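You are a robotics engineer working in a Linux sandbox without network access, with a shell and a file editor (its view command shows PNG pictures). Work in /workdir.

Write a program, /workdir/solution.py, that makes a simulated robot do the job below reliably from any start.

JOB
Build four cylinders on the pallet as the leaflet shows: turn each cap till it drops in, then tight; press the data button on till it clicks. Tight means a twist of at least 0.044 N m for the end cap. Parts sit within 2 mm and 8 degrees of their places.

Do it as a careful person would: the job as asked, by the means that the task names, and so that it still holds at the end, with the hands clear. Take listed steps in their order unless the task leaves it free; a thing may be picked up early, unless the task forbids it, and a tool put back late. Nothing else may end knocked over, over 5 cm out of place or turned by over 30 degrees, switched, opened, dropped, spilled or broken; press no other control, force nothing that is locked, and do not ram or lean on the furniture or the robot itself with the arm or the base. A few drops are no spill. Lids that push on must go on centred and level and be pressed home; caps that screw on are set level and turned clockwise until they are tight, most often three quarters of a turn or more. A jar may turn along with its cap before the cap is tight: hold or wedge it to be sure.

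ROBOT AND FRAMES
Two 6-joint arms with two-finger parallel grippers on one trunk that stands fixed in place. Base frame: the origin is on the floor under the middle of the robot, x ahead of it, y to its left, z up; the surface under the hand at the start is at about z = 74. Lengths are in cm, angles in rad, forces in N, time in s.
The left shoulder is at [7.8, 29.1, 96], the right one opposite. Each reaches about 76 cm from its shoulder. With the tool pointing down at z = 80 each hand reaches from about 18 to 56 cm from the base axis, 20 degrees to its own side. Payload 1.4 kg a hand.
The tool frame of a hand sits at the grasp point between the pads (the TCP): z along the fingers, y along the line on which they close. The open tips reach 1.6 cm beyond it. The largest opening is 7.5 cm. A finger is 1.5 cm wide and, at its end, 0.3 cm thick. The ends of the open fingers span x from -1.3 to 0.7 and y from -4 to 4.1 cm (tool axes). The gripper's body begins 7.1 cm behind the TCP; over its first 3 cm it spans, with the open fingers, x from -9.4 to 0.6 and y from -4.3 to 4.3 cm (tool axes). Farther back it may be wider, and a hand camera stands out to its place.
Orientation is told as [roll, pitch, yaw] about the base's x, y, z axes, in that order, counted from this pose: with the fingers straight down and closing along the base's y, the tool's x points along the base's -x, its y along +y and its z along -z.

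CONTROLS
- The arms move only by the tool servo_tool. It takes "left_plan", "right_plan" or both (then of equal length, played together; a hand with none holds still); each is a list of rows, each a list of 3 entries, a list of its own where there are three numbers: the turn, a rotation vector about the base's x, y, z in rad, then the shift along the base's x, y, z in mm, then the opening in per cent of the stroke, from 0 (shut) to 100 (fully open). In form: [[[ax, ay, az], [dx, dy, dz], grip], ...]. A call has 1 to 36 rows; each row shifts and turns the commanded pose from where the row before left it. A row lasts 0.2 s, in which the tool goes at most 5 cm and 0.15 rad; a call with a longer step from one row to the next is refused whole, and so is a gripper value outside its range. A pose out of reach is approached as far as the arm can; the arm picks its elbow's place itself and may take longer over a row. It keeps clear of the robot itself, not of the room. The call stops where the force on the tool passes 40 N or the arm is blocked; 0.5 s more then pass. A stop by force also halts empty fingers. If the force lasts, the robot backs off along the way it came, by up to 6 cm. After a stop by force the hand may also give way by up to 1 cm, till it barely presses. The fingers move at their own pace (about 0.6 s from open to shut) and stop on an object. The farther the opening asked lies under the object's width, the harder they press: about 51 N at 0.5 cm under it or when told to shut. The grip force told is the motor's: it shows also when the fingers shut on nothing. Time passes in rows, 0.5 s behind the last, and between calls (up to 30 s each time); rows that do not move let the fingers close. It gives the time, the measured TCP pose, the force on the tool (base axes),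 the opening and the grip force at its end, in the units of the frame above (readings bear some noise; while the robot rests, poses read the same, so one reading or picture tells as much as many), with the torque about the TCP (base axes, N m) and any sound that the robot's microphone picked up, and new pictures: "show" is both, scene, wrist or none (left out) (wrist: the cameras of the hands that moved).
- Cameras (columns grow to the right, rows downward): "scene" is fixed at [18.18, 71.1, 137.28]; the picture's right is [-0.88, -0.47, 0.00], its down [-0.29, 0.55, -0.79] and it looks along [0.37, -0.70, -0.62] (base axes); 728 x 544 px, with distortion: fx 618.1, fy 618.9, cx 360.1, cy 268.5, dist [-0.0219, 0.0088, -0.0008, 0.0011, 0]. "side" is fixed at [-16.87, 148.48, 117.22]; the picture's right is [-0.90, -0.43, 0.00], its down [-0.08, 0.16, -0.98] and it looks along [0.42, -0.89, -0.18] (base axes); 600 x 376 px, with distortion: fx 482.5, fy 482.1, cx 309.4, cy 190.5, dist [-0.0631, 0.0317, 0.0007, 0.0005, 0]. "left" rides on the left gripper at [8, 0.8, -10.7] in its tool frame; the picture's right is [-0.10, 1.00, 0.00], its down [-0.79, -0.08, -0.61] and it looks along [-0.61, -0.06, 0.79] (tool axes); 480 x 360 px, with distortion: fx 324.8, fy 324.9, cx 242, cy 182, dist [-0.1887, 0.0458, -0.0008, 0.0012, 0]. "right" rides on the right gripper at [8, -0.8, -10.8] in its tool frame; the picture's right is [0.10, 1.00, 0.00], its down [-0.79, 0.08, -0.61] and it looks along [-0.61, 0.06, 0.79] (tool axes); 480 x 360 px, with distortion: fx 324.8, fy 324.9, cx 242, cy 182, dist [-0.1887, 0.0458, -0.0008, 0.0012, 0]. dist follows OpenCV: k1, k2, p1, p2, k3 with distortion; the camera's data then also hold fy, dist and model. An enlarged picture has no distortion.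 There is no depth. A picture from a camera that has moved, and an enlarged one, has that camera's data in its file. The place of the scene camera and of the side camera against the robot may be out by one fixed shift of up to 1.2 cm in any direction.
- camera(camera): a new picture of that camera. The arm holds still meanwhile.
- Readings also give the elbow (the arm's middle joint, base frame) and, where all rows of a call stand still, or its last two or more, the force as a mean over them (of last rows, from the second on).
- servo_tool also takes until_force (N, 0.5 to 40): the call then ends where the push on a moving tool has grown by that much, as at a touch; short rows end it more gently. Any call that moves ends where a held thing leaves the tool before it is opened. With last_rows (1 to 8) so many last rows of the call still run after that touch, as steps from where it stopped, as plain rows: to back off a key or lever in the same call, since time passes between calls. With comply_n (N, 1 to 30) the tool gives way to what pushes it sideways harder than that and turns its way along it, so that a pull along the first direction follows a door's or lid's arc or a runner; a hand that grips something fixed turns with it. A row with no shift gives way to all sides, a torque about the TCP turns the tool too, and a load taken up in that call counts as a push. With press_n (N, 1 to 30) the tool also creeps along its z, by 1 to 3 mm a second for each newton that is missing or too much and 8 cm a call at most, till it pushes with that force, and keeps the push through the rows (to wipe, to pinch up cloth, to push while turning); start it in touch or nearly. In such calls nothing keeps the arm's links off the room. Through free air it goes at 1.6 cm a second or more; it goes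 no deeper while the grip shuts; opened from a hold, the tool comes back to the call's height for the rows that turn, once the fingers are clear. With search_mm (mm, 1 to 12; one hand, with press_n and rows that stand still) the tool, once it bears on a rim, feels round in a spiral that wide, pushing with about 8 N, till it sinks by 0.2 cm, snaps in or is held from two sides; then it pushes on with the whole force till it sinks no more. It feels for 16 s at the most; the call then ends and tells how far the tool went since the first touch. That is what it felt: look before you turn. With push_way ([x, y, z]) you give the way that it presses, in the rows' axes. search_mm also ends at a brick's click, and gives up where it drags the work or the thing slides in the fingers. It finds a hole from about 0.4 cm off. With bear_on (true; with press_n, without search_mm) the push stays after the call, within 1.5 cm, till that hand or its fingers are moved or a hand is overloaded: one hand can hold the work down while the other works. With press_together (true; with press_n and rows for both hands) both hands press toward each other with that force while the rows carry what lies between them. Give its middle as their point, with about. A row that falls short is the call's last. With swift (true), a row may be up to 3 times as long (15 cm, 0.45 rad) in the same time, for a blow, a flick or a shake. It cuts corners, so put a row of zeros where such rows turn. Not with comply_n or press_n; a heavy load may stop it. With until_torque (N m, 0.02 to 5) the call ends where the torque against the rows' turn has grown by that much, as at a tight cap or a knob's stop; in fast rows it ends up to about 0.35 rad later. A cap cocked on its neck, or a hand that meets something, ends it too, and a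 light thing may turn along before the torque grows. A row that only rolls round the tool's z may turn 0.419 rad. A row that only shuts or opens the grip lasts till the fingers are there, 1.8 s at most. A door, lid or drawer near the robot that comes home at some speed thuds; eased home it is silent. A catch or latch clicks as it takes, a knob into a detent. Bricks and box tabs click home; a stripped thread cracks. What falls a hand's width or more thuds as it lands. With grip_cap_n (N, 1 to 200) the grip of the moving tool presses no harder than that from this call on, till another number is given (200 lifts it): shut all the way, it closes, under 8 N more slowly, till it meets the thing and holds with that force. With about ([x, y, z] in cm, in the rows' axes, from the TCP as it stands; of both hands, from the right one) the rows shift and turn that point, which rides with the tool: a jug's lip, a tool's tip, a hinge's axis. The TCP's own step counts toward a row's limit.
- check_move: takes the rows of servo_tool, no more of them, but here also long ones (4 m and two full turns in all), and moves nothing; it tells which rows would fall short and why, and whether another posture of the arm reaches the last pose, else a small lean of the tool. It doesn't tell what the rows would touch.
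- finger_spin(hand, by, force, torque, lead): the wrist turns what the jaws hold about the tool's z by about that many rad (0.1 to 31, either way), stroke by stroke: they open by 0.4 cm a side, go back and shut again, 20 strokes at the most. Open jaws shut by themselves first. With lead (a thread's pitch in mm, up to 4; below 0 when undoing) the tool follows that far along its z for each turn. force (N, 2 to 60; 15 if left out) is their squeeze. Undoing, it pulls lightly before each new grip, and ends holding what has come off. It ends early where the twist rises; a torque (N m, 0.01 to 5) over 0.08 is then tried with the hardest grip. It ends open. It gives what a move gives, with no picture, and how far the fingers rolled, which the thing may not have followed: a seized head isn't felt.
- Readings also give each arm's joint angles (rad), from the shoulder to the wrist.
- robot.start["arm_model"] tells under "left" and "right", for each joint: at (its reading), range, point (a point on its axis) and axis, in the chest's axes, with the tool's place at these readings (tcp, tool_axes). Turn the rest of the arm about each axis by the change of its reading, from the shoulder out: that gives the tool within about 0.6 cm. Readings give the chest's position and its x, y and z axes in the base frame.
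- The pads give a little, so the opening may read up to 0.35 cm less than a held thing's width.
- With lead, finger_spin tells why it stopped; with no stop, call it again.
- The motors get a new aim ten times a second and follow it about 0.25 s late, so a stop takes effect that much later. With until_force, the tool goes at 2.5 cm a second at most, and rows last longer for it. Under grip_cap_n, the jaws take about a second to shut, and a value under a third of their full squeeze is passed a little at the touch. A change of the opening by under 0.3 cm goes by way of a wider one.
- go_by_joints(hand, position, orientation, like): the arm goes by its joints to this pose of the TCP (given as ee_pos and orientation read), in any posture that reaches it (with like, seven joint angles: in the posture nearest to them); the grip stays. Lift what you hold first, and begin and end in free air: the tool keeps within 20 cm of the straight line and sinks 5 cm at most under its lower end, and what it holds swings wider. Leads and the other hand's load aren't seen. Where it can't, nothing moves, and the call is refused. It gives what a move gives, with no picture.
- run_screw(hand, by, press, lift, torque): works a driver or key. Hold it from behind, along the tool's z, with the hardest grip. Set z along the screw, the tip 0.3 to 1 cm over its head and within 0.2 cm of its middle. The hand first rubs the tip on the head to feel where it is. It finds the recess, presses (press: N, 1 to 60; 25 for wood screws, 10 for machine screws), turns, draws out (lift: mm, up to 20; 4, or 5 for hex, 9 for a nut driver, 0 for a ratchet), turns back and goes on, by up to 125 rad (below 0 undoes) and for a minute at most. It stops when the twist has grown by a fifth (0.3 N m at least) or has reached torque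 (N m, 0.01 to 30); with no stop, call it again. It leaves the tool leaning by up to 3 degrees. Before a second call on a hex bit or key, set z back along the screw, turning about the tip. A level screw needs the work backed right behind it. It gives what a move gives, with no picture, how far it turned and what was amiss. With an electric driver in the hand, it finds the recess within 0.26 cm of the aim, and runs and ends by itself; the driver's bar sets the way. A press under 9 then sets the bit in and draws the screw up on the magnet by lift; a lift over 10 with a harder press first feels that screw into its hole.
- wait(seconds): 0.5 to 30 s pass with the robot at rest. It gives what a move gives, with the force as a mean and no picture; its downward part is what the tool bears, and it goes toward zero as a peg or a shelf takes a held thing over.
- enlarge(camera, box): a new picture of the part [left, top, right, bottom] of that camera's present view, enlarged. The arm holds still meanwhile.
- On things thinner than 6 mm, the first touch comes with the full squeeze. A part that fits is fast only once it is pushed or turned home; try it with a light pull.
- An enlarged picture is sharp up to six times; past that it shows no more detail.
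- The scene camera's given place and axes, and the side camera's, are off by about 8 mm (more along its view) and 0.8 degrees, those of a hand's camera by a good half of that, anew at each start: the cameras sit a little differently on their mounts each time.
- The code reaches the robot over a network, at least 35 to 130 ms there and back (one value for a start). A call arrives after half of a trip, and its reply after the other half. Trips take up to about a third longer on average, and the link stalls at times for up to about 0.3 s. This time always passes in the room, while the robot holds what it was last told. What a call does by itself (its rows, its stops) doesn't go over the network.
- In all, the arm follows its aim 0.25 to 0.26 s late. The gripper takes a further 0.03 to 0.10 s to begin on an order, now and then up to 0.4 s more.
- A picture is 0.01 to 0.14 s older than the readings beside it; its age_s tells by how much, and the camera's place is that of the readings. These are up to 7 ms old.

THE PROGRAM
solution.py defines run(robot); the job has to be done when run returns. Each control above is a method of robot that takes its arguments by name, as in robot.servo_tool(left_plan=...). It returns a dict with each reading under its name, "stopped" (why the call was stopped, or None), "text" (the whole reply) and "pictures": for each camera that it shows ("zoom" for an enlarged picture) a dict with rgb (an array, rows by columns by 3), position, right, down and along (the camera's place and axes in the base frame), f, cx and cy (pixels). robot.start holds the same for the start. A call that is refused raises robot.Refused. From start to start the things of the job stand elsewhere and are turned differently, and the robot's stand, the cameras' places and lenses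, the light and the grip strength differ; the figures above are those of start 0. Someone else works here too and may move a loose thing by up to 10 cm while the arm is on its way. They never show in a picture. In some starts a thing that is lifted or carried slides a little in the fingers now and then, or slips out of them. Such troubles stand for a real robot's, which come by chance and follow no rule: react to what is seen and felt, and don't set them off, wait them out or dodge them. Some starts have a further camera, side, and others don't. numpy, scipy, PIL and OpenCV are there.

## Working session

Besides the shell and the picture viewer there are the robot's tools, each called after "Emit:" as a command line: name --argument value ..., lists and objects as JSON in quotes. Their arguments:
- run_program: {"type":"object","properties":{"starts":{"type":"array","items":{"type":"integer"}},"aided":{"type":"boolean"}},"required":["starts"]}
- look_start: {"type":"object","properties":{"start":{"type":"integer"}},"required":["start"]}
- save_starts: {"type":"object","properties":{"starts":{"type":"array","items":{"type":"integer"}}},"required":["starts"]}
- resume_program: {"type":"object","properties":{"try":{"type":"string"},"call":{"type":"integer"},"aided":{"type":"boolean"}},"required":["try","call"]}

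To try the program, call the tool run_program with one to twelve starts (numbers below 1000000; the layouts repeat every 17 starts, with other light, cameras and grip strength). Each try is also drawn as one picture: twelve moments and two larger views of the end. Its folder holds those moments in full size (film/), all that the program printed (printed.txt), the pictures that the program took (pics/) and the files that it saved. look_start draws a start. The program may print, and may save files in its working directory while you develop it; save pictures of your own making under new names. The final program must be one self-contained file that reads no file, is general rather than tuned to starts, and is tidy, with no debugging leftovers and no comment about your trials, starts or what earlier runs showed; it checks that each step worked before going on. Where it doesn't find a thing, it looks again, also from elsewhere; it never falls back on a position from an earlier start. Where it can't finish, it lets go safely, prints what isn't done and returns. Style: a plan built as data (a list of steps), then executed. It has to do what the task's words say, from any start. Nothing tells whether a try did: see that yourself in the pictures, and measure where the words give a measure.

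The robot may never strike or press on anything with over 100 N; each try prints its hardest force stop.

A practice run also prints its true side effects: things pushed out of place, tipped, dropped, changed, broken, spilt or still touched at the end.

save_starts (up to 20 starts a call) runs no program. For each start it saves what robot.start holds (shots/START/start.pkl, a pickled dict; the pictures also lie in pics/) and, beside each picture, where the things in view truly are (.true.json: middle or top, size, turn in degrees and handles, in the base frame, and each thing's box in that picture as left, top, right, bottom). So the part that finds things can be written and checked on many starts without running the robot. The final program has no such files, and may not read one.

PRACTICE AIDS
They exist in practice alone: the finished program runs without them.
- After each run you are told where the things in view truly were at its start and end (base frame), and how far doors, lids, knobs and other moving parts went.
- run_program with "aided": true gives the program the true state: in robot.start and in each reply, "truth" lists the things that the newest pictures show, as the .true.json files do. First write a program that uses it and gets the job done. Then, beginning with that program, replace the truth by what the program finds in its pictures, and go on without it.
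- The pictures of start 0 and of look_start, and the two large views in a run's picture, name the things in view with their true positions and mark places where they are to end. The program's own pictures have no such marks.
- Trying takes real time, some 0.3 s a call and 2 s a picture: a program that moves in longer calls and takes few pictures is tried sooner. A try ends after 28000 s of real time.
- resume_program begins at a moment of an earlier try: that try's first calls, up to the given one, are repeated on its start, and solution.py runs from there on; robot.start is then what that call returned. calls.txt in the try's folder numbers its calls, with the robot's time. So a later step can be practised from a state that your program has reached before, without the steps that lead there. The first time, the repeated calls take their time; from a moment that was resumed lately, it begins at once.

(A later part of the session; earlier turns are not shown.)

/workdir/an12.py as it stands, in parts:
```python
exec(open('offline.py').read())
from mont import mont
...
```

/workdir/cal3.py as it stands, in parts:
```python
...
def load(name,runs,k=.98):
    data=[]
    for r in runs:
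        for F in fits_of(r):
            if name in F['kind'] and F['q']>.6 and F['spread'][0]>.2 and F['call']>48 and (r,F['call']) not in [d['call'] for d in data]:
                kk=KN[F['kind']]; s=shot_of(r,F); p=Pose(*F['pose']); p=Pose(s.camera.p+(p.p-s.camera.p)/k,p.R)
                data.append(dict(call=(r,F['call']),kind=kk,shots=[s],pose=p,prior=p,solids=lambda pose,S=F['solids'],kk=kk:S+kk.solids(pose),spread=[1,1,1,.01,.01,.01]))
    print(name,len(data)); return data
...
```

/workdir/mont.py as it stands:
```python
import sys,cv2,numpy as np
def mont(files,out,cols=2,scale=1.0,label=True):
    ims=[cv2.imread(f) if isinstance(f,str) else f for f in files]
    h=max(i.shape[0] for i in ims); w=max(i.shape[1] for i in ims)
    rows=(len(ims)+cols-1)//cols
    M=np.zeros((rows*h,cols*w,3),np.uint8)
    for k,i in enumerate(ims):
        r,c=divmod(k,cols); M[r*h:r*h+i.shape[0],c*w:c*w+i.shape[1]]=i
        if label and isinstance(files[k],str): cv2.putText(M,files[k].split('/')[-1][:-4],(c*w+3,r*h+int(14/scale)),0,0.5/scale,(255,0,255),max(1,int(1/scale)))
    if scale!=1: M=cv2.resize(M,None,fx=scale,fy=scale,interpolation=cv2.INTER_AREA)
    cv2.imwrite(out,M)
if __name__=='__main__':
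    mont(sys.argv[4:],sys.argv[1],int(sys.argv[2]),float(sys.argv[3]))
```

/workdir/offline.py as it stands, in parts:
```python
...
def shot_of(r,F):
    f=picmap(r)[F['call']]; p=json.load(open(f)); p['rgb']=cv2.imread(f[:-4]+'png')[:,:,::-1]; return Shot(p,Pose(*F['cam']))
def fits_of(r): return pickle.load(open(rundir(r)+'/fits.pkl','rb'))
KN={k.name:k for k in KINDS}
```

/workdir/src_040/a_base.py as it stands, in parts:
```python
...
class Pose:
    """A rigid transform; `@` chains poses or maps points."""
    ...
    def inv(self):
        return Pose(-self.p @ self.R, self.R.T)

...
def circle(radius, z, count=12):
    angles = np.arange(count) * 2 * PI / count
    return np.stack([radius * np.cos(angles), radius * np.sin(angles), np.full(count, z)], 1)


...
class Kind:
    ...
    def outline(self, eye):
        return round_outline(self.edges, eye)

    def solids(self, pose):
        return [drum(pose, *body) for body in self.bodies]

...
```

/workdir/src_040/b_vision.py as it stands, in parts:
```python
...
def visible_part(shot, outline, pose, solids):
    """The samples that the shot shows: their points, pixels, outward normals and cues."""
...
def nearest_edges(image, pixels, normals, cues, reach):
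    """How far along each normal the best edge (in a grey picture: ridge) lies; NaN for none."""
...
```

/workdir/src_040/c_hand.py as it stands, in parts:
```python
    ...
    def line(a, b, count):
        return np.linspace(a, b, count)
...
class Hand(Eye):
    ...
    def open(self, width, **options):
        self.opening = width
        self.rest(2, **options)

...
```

```bash
cd /workdir; cat > an13.py <<'E'
import sys
exec(open('offline.py').read())
from mont import mont
ims=[]
for a in sys.argv[1:]:
    r,c=a.split(':'); c=int(c)
    Fs=[f for f in fits_of(r) if f['call']==c and f['kind']!='pallet']
    s=shot_of(r,Fs[0])
    im=cv2.resize(s.rgb,None,fx=2,fy=2,interpolation=cv2.INTER_CUBIC).clip(0,255).astype(np.uint8)[:,:,::-1].copy()
    best={}
    for F in Fs:
        if F['q']>=best.get(F['kind'],{'q':-1})['q']: best[F['kind']]=F
    for F in best.values():
        k=KN[F['kind']]; P=Pose(*F['pose'])
        pts,px,n,cu=visible_part(s,k.outline(P.inv()@s.camera.p),P,k.solids(P)+F['solids'])
        d=nearest_edges(s.rgb,px,n,cu,2.5)
        for p,e in zip(px,d): cv2.circle(im,tuple(int(q) for q in (p*2+0.5).round()),2,(255,255,0) if abs(e)<1.1 else (255,0,255),-1)
    cv2.putText(im,a,(5,25),0,0.8,(255,0,255),2)
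    ims.append(im)
mont(ims,'m.png',2,0.85)
E
python3 an13.py 040_start17:447 040_start17:450 040_start17:462 040_start17:468; sed -n '/^\[444 /,/^\[451 /p' runs/040_start17/log.txt | cut -c1-230
```

```text
[444 418s]   fit 443 pallet [55.45,5.68,78.13] moved [0.03,0.02,-0.02] yaw -88.97 tilt [-0.1,-0.0] q 0.9 242
[444 418s]   fit 443 pallet [55.53,5.67,78.05] moved [0.08,-0.01,-0.07] yaw -88.93 tilt [-0.4,0.2] q 0.72 342
[444 418s]   level l q [0.449,0.866,0.0,1.189,0.836,1.571,-0.007] skew [-0.27,3.57,-0.62] sag 0.16 P
[444 418s]   fit 444 large piston [49.8,9.05,79.79] moved [-0.01,0.01,0.0] tilt [0.5,-0.7] q 0.96 51
[444 418s] grip [0.02,-0.01,1.49] [-0.2,-0.0,-0.98] 0.65
[444 418s]   fit 444 wide-bore barrel [49.79,9.05,77.59] moved [-0.02,0.12,0.14] tilt [0.3,-0.2] q 0.95 84
[444 418s] peck large piston [0.01,-0.0,-0.12] [0.54,-0.69] barrel 49.6,9.6 z78.7 y-109 t0
[445 420s]     l 8 d [-0.02,0.03,1.18] w [-0.01,-0.01,0.0] -> [49.54,9.04,83.32] F [4.5,-3.3,-0.1] T [0.05,0.1,-0.01] g 0.65 34.4  
[447 420s]   fit 446 pallet [55.35,5.63,78.21] moved [-0.15,-0.05,0.06] yaw -88.99 tilt [0.2,-0.0] q 0.86 241
[447 420s]   fit 446 pallet [55.35,5.66,78.22] moved [0.0,0.03,0.01] yaw -89.03 tilt [0.3,0.0] q 0.73 349
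[447 420s]   level l q [0.449,0.843,0.0,1.206,0.826,1.569,-0.007] skew [-0.43,3.28,-0.59] sag 0.06 P
[447 420s]   fit 447 large piston [49.78,8.94,80.31] moved [0.0,-0.0,0.01] tilt [-0.7,-0.1] q 1.0 51
[447 420s] grip [0.02,-0.01,1.48] [-0.2,-0.0,-0.98] 0.65
[447 420s]   fit 447 wide-bore barrel [49.77,8.96,77.65] moved [0.07,0.04,0.2] tilt [0.1,-0.1] q 0.83 101
[447 420s] hover large piston [0.01,-0.02,0.34] [-0.72,-0.06] [-0.06,0.03,0.08]
[448 422s]     l 4 d [0.0,0.0,-1.25] w [0.0,0.0,0.0] -> [49.5,9.14,82.66] F [0.0,-0.9,6.4] T [0.0,0.11,0.0] g 0.65 34.3  
[450 422s]   fit 449 pallet [55.47,5.71,78.14] moved [0.09,0.05,-0.01] yaw -88.91 tilt [-0.0,-0.1] q 0.88 240
[450 422s]   fit 449 pallet [55.49,5.71,78.12] moved [0.02,-0.01,-0.01] yaw -88.95 tilt [-0.1,-0.0] q 0.79 338
[450 422s]   level l q [0.447,0.848,0.0,1.222,0.806,1.569,-0.007] skew [-0.37,3.31,-0.6] sag 0.08 P
[450 422s]   fit 450 large piston [49.79,8.97,79.76] moved [0.01,-0.01,-0.03] tilt [-0.3,-0.1] q 1.0 51
[450 422s] grip [0.0,-0.01,1.51] [-0.2,-0.0,-0.98] 0.65
[450 422s]   fit 450 wide-bore barrel [49.8,8.98,77.57] moved [-0.01,0.02,0.12] tilt [0.2,-0.2] q 0.95 83
[450 422s] peck large piston [-0.01,-0.01,-0.14] [-0.31,-0.15] barrel 49.6,9.6 z78.7 y-109 t0
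[451 424s]     l 3 d [0.0,0.0,2.15] w [0.0,0.0,0.0] -> [49.33,9.32,83.32] F [4.4,-2.7,-0.3] T [0.03,-0.01,0.02] g 0.65 34.1  
```

View /workdir/m.png

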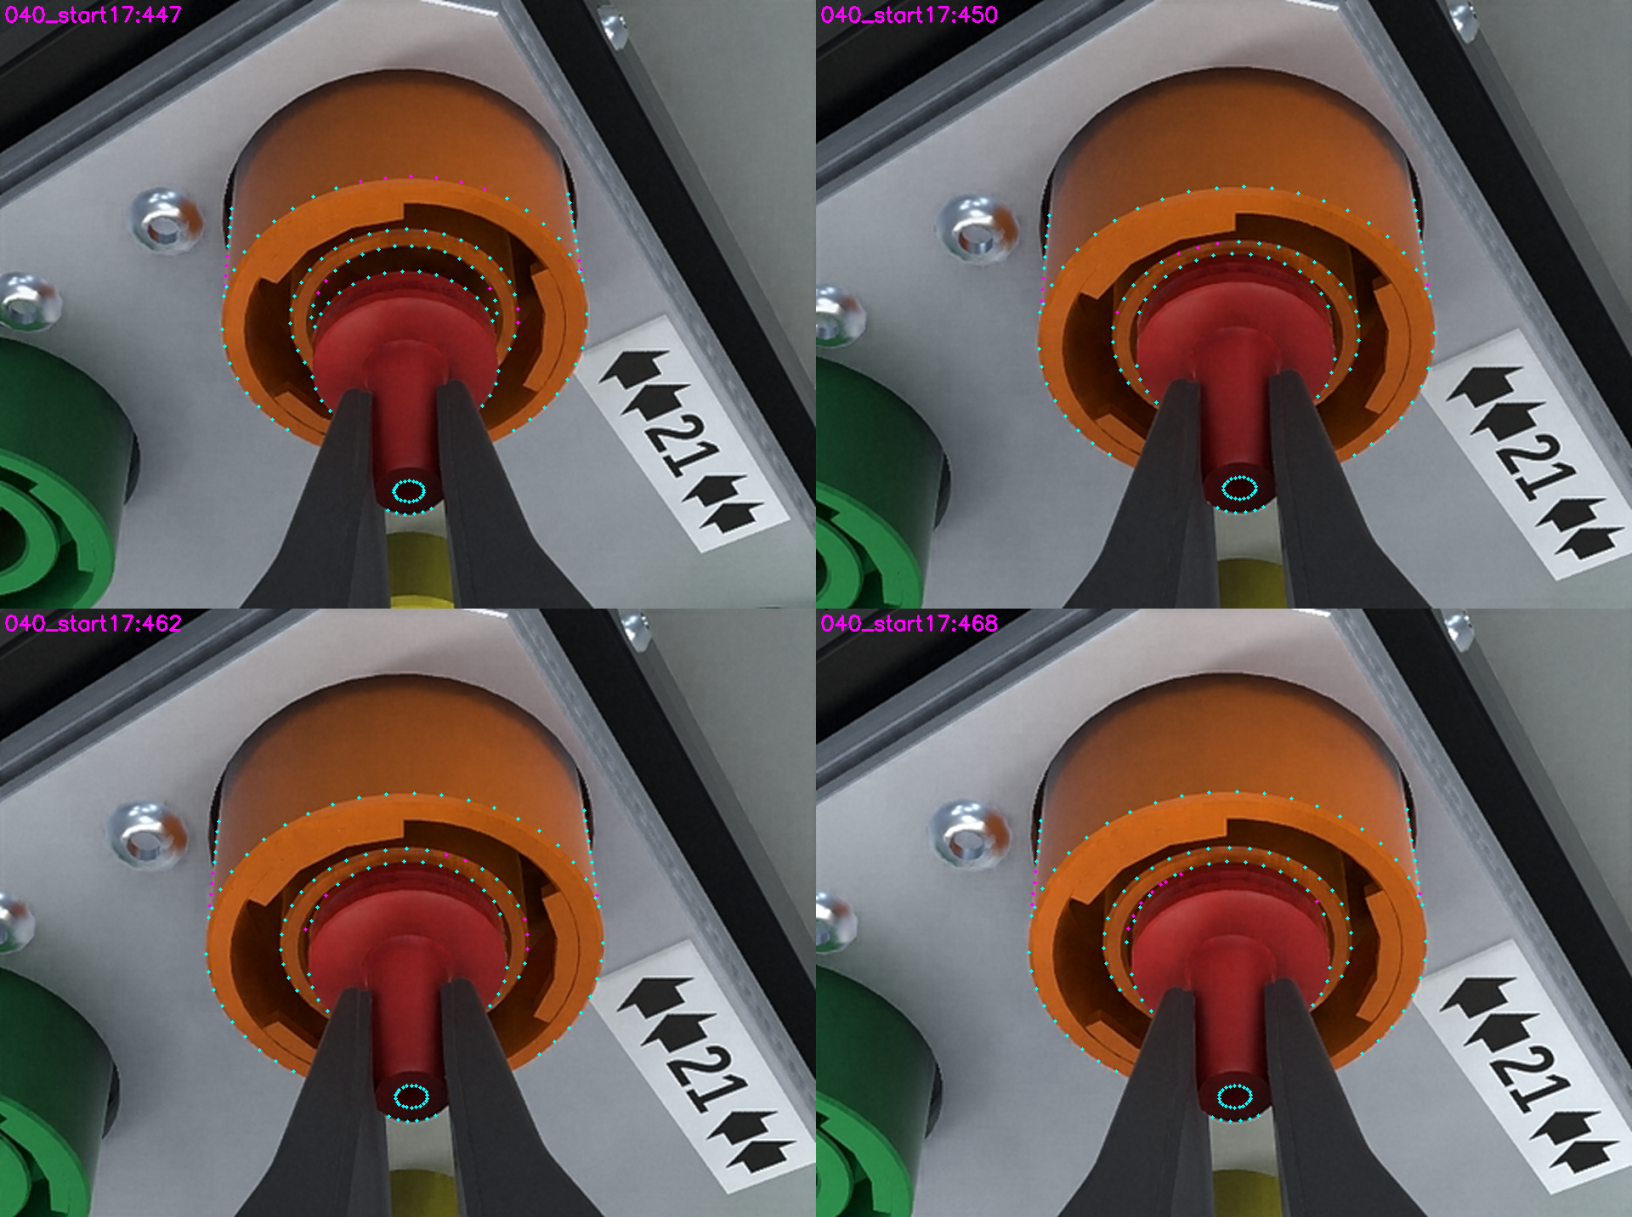

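```bash
cd /workdir; cat sm.py; cat build.py; ls runs | sed 's/_start.*//' | uniq -c | tail -20
```

```text
import sys,glob,re
for r in sys.argv[1].split(','):
    pat=re.compile(sys.argv[2] if len(sys.argv)>2 else 'STEP|peck|inspect|pressed|turned|TROUBLE|real')
    for d in sorted(glob.glob(f'/workdir/runs/{r}*')):
        print(d)
        for l in open(d+'/log.txt'):
            if pat.search(l): print(re.sub(r' \d+s\]',']',l.rstrip())[:int(sys.argv[3]) if len(sys.argv)>3 else 170].replace('-bore barrel','').replace(' piston','P'))
"""build.py final | build.py exp.py [RUN CALL] [noov]"""
import sys,glob,pickle,base64
src=''.join(open(f).read() for f in sorted(glob.glob('/workdir/src/[a-z]_*.py')))
open('/workdir/solution.py','w').write('def run(robot): print("BUILD FAILED")\n'); a=sys.argv[1:]
ov='noov' not in a; a=[x for x in a if x!='noov']
if a[0]!='final':
    state,call='',0
    if len(a)>1:
        S=pickle.load(open(sorted(glob.glob(f'/workdir/runs/{a[1]}*/snaps.pkl'),key=len)[0],'rb')); call=int(a[2]); state=base64.b64encode(pickle.dumps(S[call])).decode(); print('resume',S[call][0])
    src+=f'\nSTATE="{state}"\nCALL0={call}\nOVERLAYS={ov}\n'+open('/workdir/dev.py').read()+open(a[0]).read()
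compile(src,'s','exec'); open('/workdir/solution.py','w').write(src)
      1 021
      1 022
      1 023
      1 024
      1 025
      1 026
      1 027
      1 028
      1 029
      2 030
      4 031
      1 032
      6 033
      1 034
      1 035
      1 036
      1 037
      1 038
      1 039
     12 040
```

```bash
cd /workdir; cat > an14.py <<'E'
import re,glob,sys,numpy as np
for kind in ('large piston','small piston','wide-bore barrel','narrow-bore barrel','spring'):
    print('==',kind)
    for f in sorted(glob.glob('runs/040*/log.txt')):
        step=None;out=[];grip=None;hov=None;side=None
        for l in open(f):
            m=re.search(r'STEP (\d+)',l)
            if m: step=int(m[1])
            m=re.search(r'\] grip \[(.*?)\] \[(.*?)\]',l)
            if m: grip=eval('['+m[2]+']')
            m=re.search(r'level (\w) q \[(.*?)\]',l)
            if m: side=m[1]; q=eval('['+m[2]+']')
            m=re.search(r'peck '+kind+r' \[(.*?)\]',l)
            if m:
                z=eval('['+m[1]+']')
                out.append((step,side,grip[0],q[6],z[2]))
        for s in sorted(set(o[0] for o in out)):
            o=[x for x in out if x[0]==s]
            if len(o)>3: print(f[5:16],s,o[0][1],'lean',o[0][2],'roll',o[0][3],[x[4] for x in o])
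E
python3 an14.py
```

```text
== large piston
040_start17 10 l lean -0.19 roll -0.005 [-0.06, 0.03, -0.12, -0.14, -0.12, -0.13, -0.05, -0.12, -0.12, -0.0, -0.14, -0.07, -0.13, -0.07, -0.13, -0.09, -0.05, -0.07, -0.15, -0.05, -0.14, -0.15, -0.14, -0.8]
040_start19 10 r lean -0.29 roll 0.002 [-0.05, -0.05, -0.01, -0.7]
040_start25 10 r lean -0.2 roll -0.002 [-0.06, -0.14, -0.02, -0.08, -0.12, -0.1, -0.03, -0.05, -0.14, -0.14, -0.89]
040_start27 10 r lean -0.2 roll -0.002 [-0.08, 0.04, -0.13, -0.08, -0.09, -0.11, -0.06, -0.03, -0.11, -0.14, -0.13, -1.24]
040_start28 10 l lean -0.2 roll 0.0 [-0.15, 0.11, -0.16, -0.03, -0.09, -1.38]
040_start29 10 r lean -0.21 roll 0.003 [-0.06, -0.11, -0.01, -0.81]
== small piston
040_start17 8 l lean -0.23 roll -0.002 [-0.04, -0.05, -0.08, -0.08, -0.69]
040_start25 8 r lean -0.31 roll -0.007 [-0.07, -0.03, -0.06, -0.05, -0.75]
040_start29 9 l lean -0.2 roll 0.052 [-0.05, -0.05, -0.05, -0.06, -0.05, -0.06, -0.06, 0.05, -0.69]
== wide-bore barrel
040_start25 6 r lean -0.2 roll 0.003 [0.02, 0.09, 0.13, 0.06, -0.55]
== narrow-bore barrel
040_start19 5 r lean -0.38 roll -0.003 [0.03, 0.04, 0.05, -0.18, -0.41]
040_start25 5 l lean -0.39 roll 0.002 [-0.2, 0.04, 0.04, -0.56]
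040_start26 4 l lean -0.2 roll 0.002 [0.06, 0.06, -0.09, -0.61]
040_start26 5 l lean -0.39 roll 0.003 [-0.25, 0.04, 0.04, -0.26, -0.58]
== spring
040_start28 12 l lean -0.2 roll 0.003 [0.03, 0.15, 0.01, -0.01, 0.02, 0.01, 0.13, 0.11, -0.08, -0.12, -0.49]
040_start28 13 l lean -0.2 roll 0.024 [0.02, 0.03, 0.03, -0.73]
040_start29 12 r lean -0.18 roll 0.007 [-0.04, -0.08, -0.04, -0.88]
040_start33 12 r lean -0.2 roll 0.009 [-0.1, -0.1, -0.13, -0.11, -0.62]
```

```bash
cd /workdir; cat > an14.py <<'E'
import re,glob,sys,numpy as np,pickle,cv2
rows=[]
for d in sorted(sum([glob.glob(f'runs/{r}*') for r in sys.argv[1].split(',')],[])):
    F={}
    for f in pickle.load(open(d+'/fits.pkl','rb')):
        if f['kind']!='pallet': F.setdefault(f['call'],f)
    hov=None
    for l in open(d+'/log.txt'):
        m=re.search(r'STEP (\d+)',l)
        if m: step=int(m[1])
        m=re.match(r'\[(\d+) .*?\] (hover|peck) (.*?) \[(.*?)\]',l)
        if m:
            c=int(m[1]); o=np.array(eval('['+m[4]+']')); f=F[c]
            ray=f['cam'][0]-f['pose'][0]; s=np.hypot(*ray[:2])/ray[2]; u=ray[:2]/np.hypot(*ray[:2]); v=np.array([-u[1],u[0]])
            p=np.array([o[:2]@u,o[:2]@v,o[2]])
            if m[2]=='hover': hov=p
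            else: rows.append((m[3],d,step,hov,p,s))
kinds=['data button','wide-bore barrel','narrow-bore barrel','large piston','small piston','spring']
im=np.full((800,6*300,3),255,np.uint8)
for i,k in enumerate(kinds):
    for j in (0,1):
        cx,cy=150+300*i,200+400*j
        cv2.circle(im,(cx,cy),100,(200,200,200)); cv2.circle(im,(cx,cy),50,(200,200,200)); cv2.line(im,(cx-140,cy),(cx+140,cy),(200,200,200)); cv2.line(im,(cx,cy-180),(cx,cy+180),(200,200,200))
    cv2.putText(im,k,(300*i+10,15),0,0.5,(0,0,0))
    R=[r for r in rows if r[0]==k]
    ok=np.array([r[4][2]<-0.3 for r in R])
    for r,o in zip(R,ok):
        col=(0,160,0) if o else (0,0,255)
        cv2.circle(im,(int(150+300*i+1000*r[3][1]),int(200-1000*r[3][0])),4,col,-1 if r[2]!=10 else 1)
        land=r[4][:2]-([r[5]*r[4][2],0] if not o else np.zeros(2))
        cv2.circle(im,(int(150+300*i+1000*land[1]),int(600-1000*land[0])),4,col,-1 if r[2]!=10 else 1)
    H=np.array([r[3] for r in R]);P=np.array([r[4] for r in R])
    print(k,len(R),ok.sum(),'hover ok',H[ok].mean(0).round(3),'fail',H[~ok].mean(0).round(3),'land ok',P[ok].mean(0).round(3),P[ok].std(0).round(3),'fail',P[~ok].mean(0).round(3),P[~ok].std(0).round(3),'drift',(P-H)[~ok].mean(0).round(3),(P-H)[~ok].std(0).round(3),'slope',np.mean([r[5] for r in R]).round(2))
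cv2.imwrite('m.png',im)
E
python3 an14.py 040
```

```text
data button 16 12 hover ok [0.355 0.019 1.749] fail [1.901 0.657 9.912] land ok [ 0.369  0.018 -0.478] [1.154 0.069 0.065] fail [1.768 0.664 0.07 ] [0.704 0.3   0.074] drift [-1.330e-01  6.000e-03 -9.843e+00] [0.096 0.022 2.381] slope 0.88
wide-bore barrel 38 20 hover ok [ 0.024 -0.014  0.478] fail [ 0.019 -0.007  0.436] land ok [ 0.085 -0.022 -0.588] [0.089 0.055 0.042] fail [-0.096 -0.029  0.037] [0.177 0.09  0.076] drift [-0.115 -0.021 -0.398] [0.157 0.057 0.155] slope 1.2
narrow-bore barrel 42 20 hover ok [ 0.023 -0.003  0.414] fail [-0.019  0.026  0.368] land ok [ 0.075 -0.009 -0.544] [0.082 0.044 0.063] fail [-0.147  0.024 -0.037] [0.206 0.047 0.129] drift [-0.128 -0.002 -0.405] [0.179 0.023 0.178] slope 1.1
large piston 78 17 hover ok [-0.028  0.01   0.385] fail [-0.033  0.008  0.365] land ok [-0.358  0.002 -0.902] [0.404 0.061 0.201] fail [ 0.014  0.012 -0.08 ] [0.106 0.051 0.056] drift [ 0.047  0.003 -0.445] [0.105 0.024 0.126] slope 1.0
small piston 39 16 hover ok [-0.027 -0.002  0.409] fail [-0.013 -0.003  0.38 ] land ok [-0.052  0.003 -0.768] [0.056 0.024 0.161] fail [-0.023  0.001 -0.048] [0.081 0.051 0.03 ] drift [-0.01   0.004 -0.428] [0.075 0.01  0.126] slope 1.03
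spring 63 32 hover ok [0.024 0.002 0.578] fail [-0.016  0.006  0.442] land ok [ 0.027  0.007 -0.701] [0.077 0.07  0.125] fail [-0.111  0.009 -0.002] [0.161 0.051 0.089] drift [-0.095  0.003 -0.444] [0.141 0.023 0.188] slope 0.98
```

View /workdir/m.png

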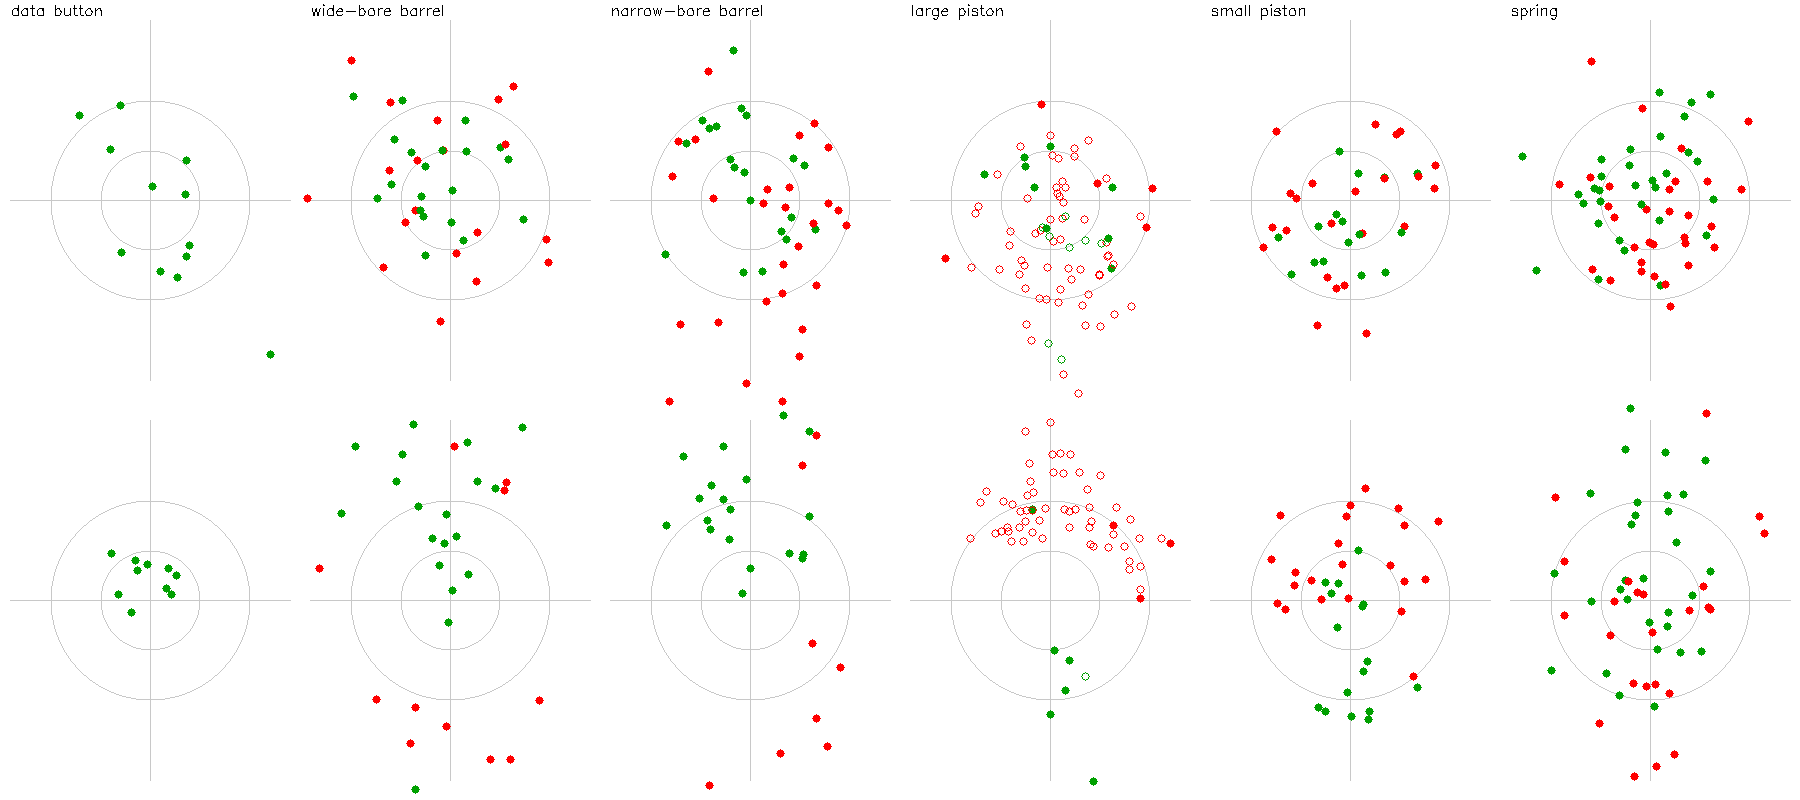

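```bash
cd /workdir; python3 sm.py 040_start17 'STEP|inspect|pressed|turned|TROUBLE|pinch|laid|lifted' 210 | sed -n '/STEP 15/,$p' | head -75
```

```text
[882] STEP 15 end cap at pocket 1
[922] laid barrel 60.9,3.5 z78.7 y171 t0 cap 60.9,3.5 z80.4 y38 t0
[924] inspect end cap [-0.02,-0.0,0.41] [0.02,-0.32] 0.84 81 barrel 60.9,3.5 z78.7 y171 t0 cap 60.9,3.5 z80.4 y38 t0
[929] lifted 3.88 barrel 60.9,3.5 z78.7 y171 t0 cap 60.9,3.4 z80.9 y38 t0
[946] laid barrel 60.9,3.5 z78.7 y171 t0 cap 60.8,3.4 z80.4 y8 t0
[948] inspect end cap [-0.07,-0.02,0.42] [-0.29,0.4] 0.84 81 barrel 60.9,3.5 z78.7 y171 t0 cap 60.8,3.4 z80.4 y8 t0
[953] lifted 3.88 barrel 60.9,3.4 z78.7 y171 t0 cap 60.6,3.3 z80.4 y6 t1
[970] laid barrel 60.9,3.4 z78.7 y171 t0 cap 60.8,3.4 z80.3 y-24 t5
[972] inspect end cap [-0.1,-0.05,0.35] [3.58,1.78] 0.77 81 barrel 60.9,3.4 z78.7 y171 t0 cap 60.8,3.4 z80.3 y-24 t5
[977] pinched 3.95 barrel 60.9,3.4 z78.8 y171 t0 cap 60.9,3.4 z80.4 y-23 t2
[979] unpinched barrel 60.9,3.4 z78.7 y171 t0 cap 60.9,3.4 z80.0 y-23 t0
[988] pinched 3.95 barrel 60.9,3.3 z78.8 y170 t1 cap 60.9,3.3 z80.1 y-24 t1
[990] unpinched barrel 60.9,3.3 z78.7 y170 t0 cap 60.9,3.3 z80.0 y-24 t0
[992] inspect end cap [0.05,0.03,0.03] [0.27,-0.66] 0.83 81 barrel 60.9,3.3 z78.7 y170 t0 cap 60.9,3.3 z80.0 y-24 t0
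[993] STEP 16 end cap at pocket 1
[997] inspect end cap [0.1,0.02,-0.03] [-0.25,-0.39] 0.94 81 barrel 60.9,3.3 z78.7 y170 t0 cap 60.9,3.3 z80.0 y-24 t0
[1000] inspect end cap [0.12,0.01,0.0] [-0.2,-0.48] 0.86 81 barrel 60.9,3.3 z78.7 y170 t0 cap 60.9,3.3 z80.0 y-24 t0
[1001] pressed 14.0 [0.29,0.11,0.57] [0.0, -0.8, -1.0] stops so far: 1 | stopped in row 25 (left hand): the arm was blocked (hand on something outside); the commanded pose is now the measured one
[1002] turned 16.78 [0.22,-0.14,0.58] [-0.8, 0.0, -1.2] [-0.04, -0.12, -0.01] barrel 60.9,3.3 z78.7 y170 t0 cap 60.9,3.3 z80.0 y-37 t0 stopped in row 16 (left hand): the arm was blocked (hand on something outsi
[1005] inspect end cap [0.03,-0.0,-0.0] [-0.59,0.24] 0.89 81 barrel 60.8,3.4 z78.7 y169 t0 cap 60.8,3.4 z80.0 y-39 t0
[1008] inspect end cap [-0.01,0.09,0.01] [-0.37,0.08] 0.98 81 barrel 60.8,3.4 z78.7 y169 t0 cap 60.8,3.4 z80.0 y-39 t0
[1009] pressed 14.0 [0.31,-0.14,0.5] [-1.9, 1.5, -0.4] stops so far: 3 | stopped in row 25 (left hand): the arm was blocked (hand on something outside); the commanded pose is now the measured one
[1010] turned 16.71 [0.27,-0.33,0.5] [-1.3, 0.5, 0.0] [-0.04, -0.1, 0.08] barrel 60.9,3.3 z78.7 y170 t0 cap 60.9,3.3 z80.0 y-52 t0 stopped in row 16 (left hand): the arm was blocked (hand on something outside);
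[1013] inspect end cap [-0.16,0.06,0.06] [-0.34,-0.05] 0.91 81 barrel 60.8,3.4 z78.7 y169 t0 cap 60.8,3.4 z80.0 y-53 t0
[1016] inspect end cap [-0.08,0.02,0.03] [-0.25,0.01] 0.94 81 barrel 60.8,3.4 z78.7 y169 t0 cap 60.8,3.4 z80.0 y-53 t0
[1017] pressed 14.0 [0.49,0.04,0.51] [-0.4, 0.5, 0.1] stops so far: 5 | stopped in row 26 (left hand): the arm was blocked (hand on something outside); the commanded pose is now the measured one
[1018] turned 16.23 [0.46,-0.26,0.59] [-1.6, 0.2, 0.2] [-0.03, -0.1, 0.03] barrel 61.0,3.4 z78.7 y166 t0 cap 61.0,3.4 z80.0 y-63 t0 stopped in row 16 (left hand): the arm was blocked (hand on something outside)
[1021] inspect end cap [-0.08,0.05,0.03] [-0.51,0.11] 0.91 81 barrel 60.8,3.4 z78.7 y166 t0 cap 60.8,3.4 z80.0 y-64 t0
[1024] inspect end cap [-0.09,0.03,0.04] [-0.22,0.01] 0.96 81 barrel 60.8,3.4 z78.7 y166 t0 cap 60.8,3.4 z80.0 y-64 t0
[1025] pressed 14.0 [0.33,-0.07,0.49] [-0.2, 0.8, 0.4] stops so far: 7 | stopped in row 25 (left hand): the arm was blocked (hand on something outside); the commanded pose is now the measured one
[1026] turned 16.4 [0.08,-0.12,0.48] [-3.4, 2.4, -0.8] [-0.06, -0.09, 0.05] barrel 61.0,3.4 z78.7 y166 t0 cap 61.0,3.4 z80.0 y-72 t0 stopped in row 16 (left hand): the arm was blocked (hand on something outside
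[1029] inspect end cap [-0.09,0.05,0.03] [-0.57,0.1] 0.95 81 barrel 60.8,3.4 z78.7 y164 t0 cap 60.8,3.4 z80.0 y-74 t0
[1032] inspect end cap [-0.05,0.05,0.02] [-0.42,0.04] 0.96 81 barrel 60.8,3.4 z78.7 y164 t0 cap 60.8,3.4 z80.0 y-74 t0
[1033] pressed 17.0 [0.03,0.12,0.47] [-1.4, 1.3, -0.9] stops so far: 9 | stopped in row 30 (left hand): the arm was blocked (hand on something outside); the commanded pose is now the measured one
[1034] turned 15.9 [-0.01,-0.04,0.41] [-2.5, 1.0, -0.5] [-0.02, -0.1, 0.07] barrel 61.0,3.4 z78.7 y161 t0 cap 61.0,3.4 z80.0 y-78 t0 stopped in row 19 (left hand): the arm was blocked (hand on something outside
[1037] inspect end cap [-0.1,0.06,0.03] [-0.83,0.18] 0.94 78 barrel 60.8,3.4 z78.7 y159 t0 cap 60.8,3.4 z80.0 y-79 t0
[1040] inspect end cap [-0.14,0.03,0.05] [-0.27,0.14] 0.95 81 barrel 60.8,3.4 z78.7 y159 t0 cap 60.8,3.4 z80.0 y-79 t0
[1041] pressed 17.0 [0.23,0.24,0.49] [0.7, -0.3, -1.3] stops so far: 11 | stopped in row 30 (left hand): the arm was blocked (hand on something outside); the commanded pose is now the measured one
[1042] turned 16.1 [0.14,0.17,0.31] [-3.0, 1.8, -0.8] [-0.06, -0.07, -0.01] barrel 60.9,3.3 z78.7 y153 t0 cap 60.9,3.3 z80.0 y-86 t0 stopped in row 19 (left hand): the arm was blocked (hand on something outside
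[1045] inspect end cap [0.01,0.01,-0.01] [-0.95,0.31] 0.92 77 barrel 60.8,3.4 z78.7 y153 t0 cap 60.8,3.4 z80.0 y-86 t0
[1048] inspect end cap [-0.05,0.03,0.01] [-0.62,-0.03] 0.98 81 barrel 60.8,3.4 z78.7 y153 t0 cap 60.8,3.4 z80.0 y-86 t0
[1049] pressed 20.0 [-0.23,0.12,0.14] [-0.7, 0.7, 0.0] stops so far: 13 | stopped in row 34 (left hand): the arm was blocked (hand on something outside); the commanded pose is now the measured one
[1050] turned 16.16 [-0.09,-0.08,0.32] [-2.6, 2.4, 0.7] [-0.02, -0.07, 0.01] barrel 61.0,3.3 z78.7 y147 t0 cap 61.0,3.3 z80.0 y-92 t0 stopped in row 22 (left hand): the arm was blocked (hand on something outsid
[1053] inspect end cap [-0.11,0.02,0.03] [-0.7,0.03] 0.94 72 barrel 60.8,3.4 z78.7 y146 t0 cap 60.8,3.4 z80.0 y-93 t0
[1056] inspect end cap [-0.08,0.02,0.02] [-0.51,-0.01] 0.95 81 barrel 60.8,3.4 z78.7 y146 t0 cap 60.8,3.4 z80.0 y-93 t0
[1057] pressed 20.0 [0.04,0.06,0.15] [-2.3, 2.5, -0.1] stops so far: 15 | stopped in row 34 (left hand): the arm was blocked (hand on something outside); the commanded pose is now the measured one
[1058] turned 16.67 [-0.29,-0.13,0.27] [-5.7, 2.4, 0.3] [-0.01, -0.12, -0.01] barrel 61.0,3.4 z78.7 y135 t0 cap 61.0,3.4 z80.0 y-104 t0 stopped in row 22 (left hand): the arm was blocked (hand on something outs
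[1061] inspect end cap [-0.06,0.02,0.02] [-0.61,0.04] 0.89 73 barrel 60.8,3.4 z78.7 y133 t0 cap 60.8,3.4 z80.0 y-106 t0
[1061] TROUBLE the end cap did not get tight
[1070] inspect end cap [-0.07,0.01,0.02] [-0.4,-0.17] 0.93 81 barrel 60.8,3.4 z78.7 y133 t0 cap 60.8,3.4 z80.0 y-106 t0
[1073] inspect end cap [-0.1,0.05,0.03] [-0.55,0.04] 0.95 81 barrel 60.8,3.4 z78.7 y133 t0 cap 60.8,3.4 z80.0 y-106 t0
[1074] pressed 14.0 [0.7,-0.02,0.64] [-0.8, 0.2, -0.6] stops so far: 17 | stopped in row 24 (left hand): the arm was blocked (hand on something outside); the commanded pose is now the measured one
[1075] turned 16.28 [0.5,-0.28,0.71] [0.3, 0.0, 0.5] [-0.01, -0.11, 0.01] barrel 60.9,3.4 z78.7 y128 t0 cap 60.9,3.4 z80.0 y-111 t0 stopped in row 17 (left hand): the arm was blocked (hand on something outside)
[1078] inspect end cap [-0.16,0.1,0.05] [-0.27,0.44] 0.95 81 barrel 60.8,3.4 z78.7 y127 t0 cap 60.8,3.4 z80.0 y-112 t0
[1081] inspect end cap [-0.09,0.03,0.03] [-0.45,-0.07] 0.95 81 barrel 60.8,3.4 z78.7 y127 t0 cap 60.8,3.4 z80.0 y-112 t0
[1082] pressed 14.0 [0.48,-0.14,0.51] [-0.2, 0.5, 0.4] stops so far: 19 | stopped in row 25 (left hand): the arm was blocked (hand on something outside); the commanded pose is now the measured one
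[1083] turned 16.45 [0.2,-0.37,0.57] [-0.3, 0.1, -0.6] [-0.02, -0.1, 0.02] barrel 61.0,3.4 z78.7 y124 t0 cap 61.0,3.4 z80.0 y-115 t0 stopped in row 16 (left hand): the arm was blocked (hand on something outside
[1086] inspect end cap [-0.06,0.05,0.01] [-0.69,0.11] 0.93 81 barrel 60.8,3.4 z78.7 y123 t0 cap 60.8,3.4 z80.0 y-116 t0
[1089] inspect end cap [-0.12,0.03,0.05] [-0.23,0.14] 0.96 81 barrel 60.8,3.4 z78.7 y123 t0 cap 60.8,3.4 z80.0 y-116 t0
[1090] pressed 14.0 [0.43,0.19,0.47] [-0.8, 0.1, 0.5] stops so far: 21 | stopped in row 25 (left hand): the arm was blocked (hand on something outside); the commanded pose is now the measured one
[1091] turned 16.26 [0.4,-0.12,0.67] [0.3, -0.4, -0.3] [0.0, -0.05, -0.02] barrel 61.0,3.4 z78.7 y120 t0 cap 61.0,3.4 z80.0 y-119 t0 stopped in row 16 (left hand): the arm was blocked (hand on something outside
[1094] inspect end cap [-0.1,0.07,0.03] [-0.53,0.22] 0.88 81 barrel 60.8,3.4 z78.7 y120 t0 cap 60.8,3.4 z80.0 y-119 t0
[1097] inspect end cap [-0.13,0.02,0.05] [-0.18,0.07] 0.98 81 barrel 60.8,3.4 z78.7 y120 t0 cap 60.8,3.4 z80.0 y-119 t0
[1098] pressed 14.0 [-0.55,0.1,-0.72] [-5.4, 4.3, 15.7] stops so far: 22
[1099] turned 16.33 [0.8,-0.38,0.8] [1.0, -0.7, -0.8] [-0.06, -0.05, -0.01] barrel 61.0,3.4 z78.7 y119 t0 cap 61.0,3.4 z80.0 y-120 t0 stopped in row 4 (left hand): the arm was blocked (hand on something outside
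[1102] inspect end cap [0.07,-0.01,-0.02] [-0.49,0.09] 0.91 81 barrel 61.0,3.4 z78.7 y119 t0 cap 61.0,3.4 z80.0 y-120 t0
[1105] inspect end cap [0.05,0.03,0.02] [-0.02,-0.27] 0.93 81 barrel 61.0,3.4 z78.7 y119 t0 cap 61.0,3.4 z80.0 y-120 t0
[1106] pressed 17.0 [0.22,0.18,0.41] [-0.7, 0.4, -1.0] stops so far: 24 | stopped in row 30 (left hand): the arm was blocked (hand on something outside); the commanded pose is now the measured one
[1107] turned 16.35 [0.02,0.15,0.34] [-0.5, 0.7, 0.8] [-0.04, -0.11, -0.01] barrel 60.9,3.3 z78.7 y114 t0 cap 60.9,3.3 z80.0 y-125 t0 stopped in row 19 (left hand): the arm was blocked (hand on something outsid
[1110] inspect end cap [-0.11,0.03,0.03] [-0.78,0.19] 0.86 76 barrel 60.8,3.4 z78.7 y113 t0 cap 60.8,3.4 z80.0 y-126 t0
[1113] inspect end cap [-0.09,0.03,0.03] [-0.44,-0.01] 0.99 81 barrel 60.8,3.4 z78.7 y113 t0 cap 60.8,3.4 z80.0 y-126 t0
[1114] pressed 17.0 [0.07,0.1,0.42] [-1.9, 0.7, -0.8] stops so far: 26 | stopped in row 29 (left hand): the arm was blocked (hand on something outside); the commanded pose is now the measured one
[1115] turned 16.59 [-0.01,-0.14,0.43] [-1.3, 1.5, 0.2] [-0.07, -0.08, -0.01] barrel 60.9,3.3 z78.7 y107 t0 cap 60.9,3.3 z80.0 y-132 t0 stopped in row 19 (left hand): the arm was blocked (hand on something outs
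[1118] inspect end cap [-0.03,0.02,0.0] [-0.91,0.23] 0.93 76 barrel 60.8,3.4 z78.7 y106 t0 cap 60.8,3.4 z80.0 y-133 t0
[1121] inspect end cap [-0.08,0.02,0.02] [-0.49,0.07] 0.98 81 barrel 60.8,3.4 z78.7 y106 t0 cap 60.8,3.4 z80.0 y-133 t0
```

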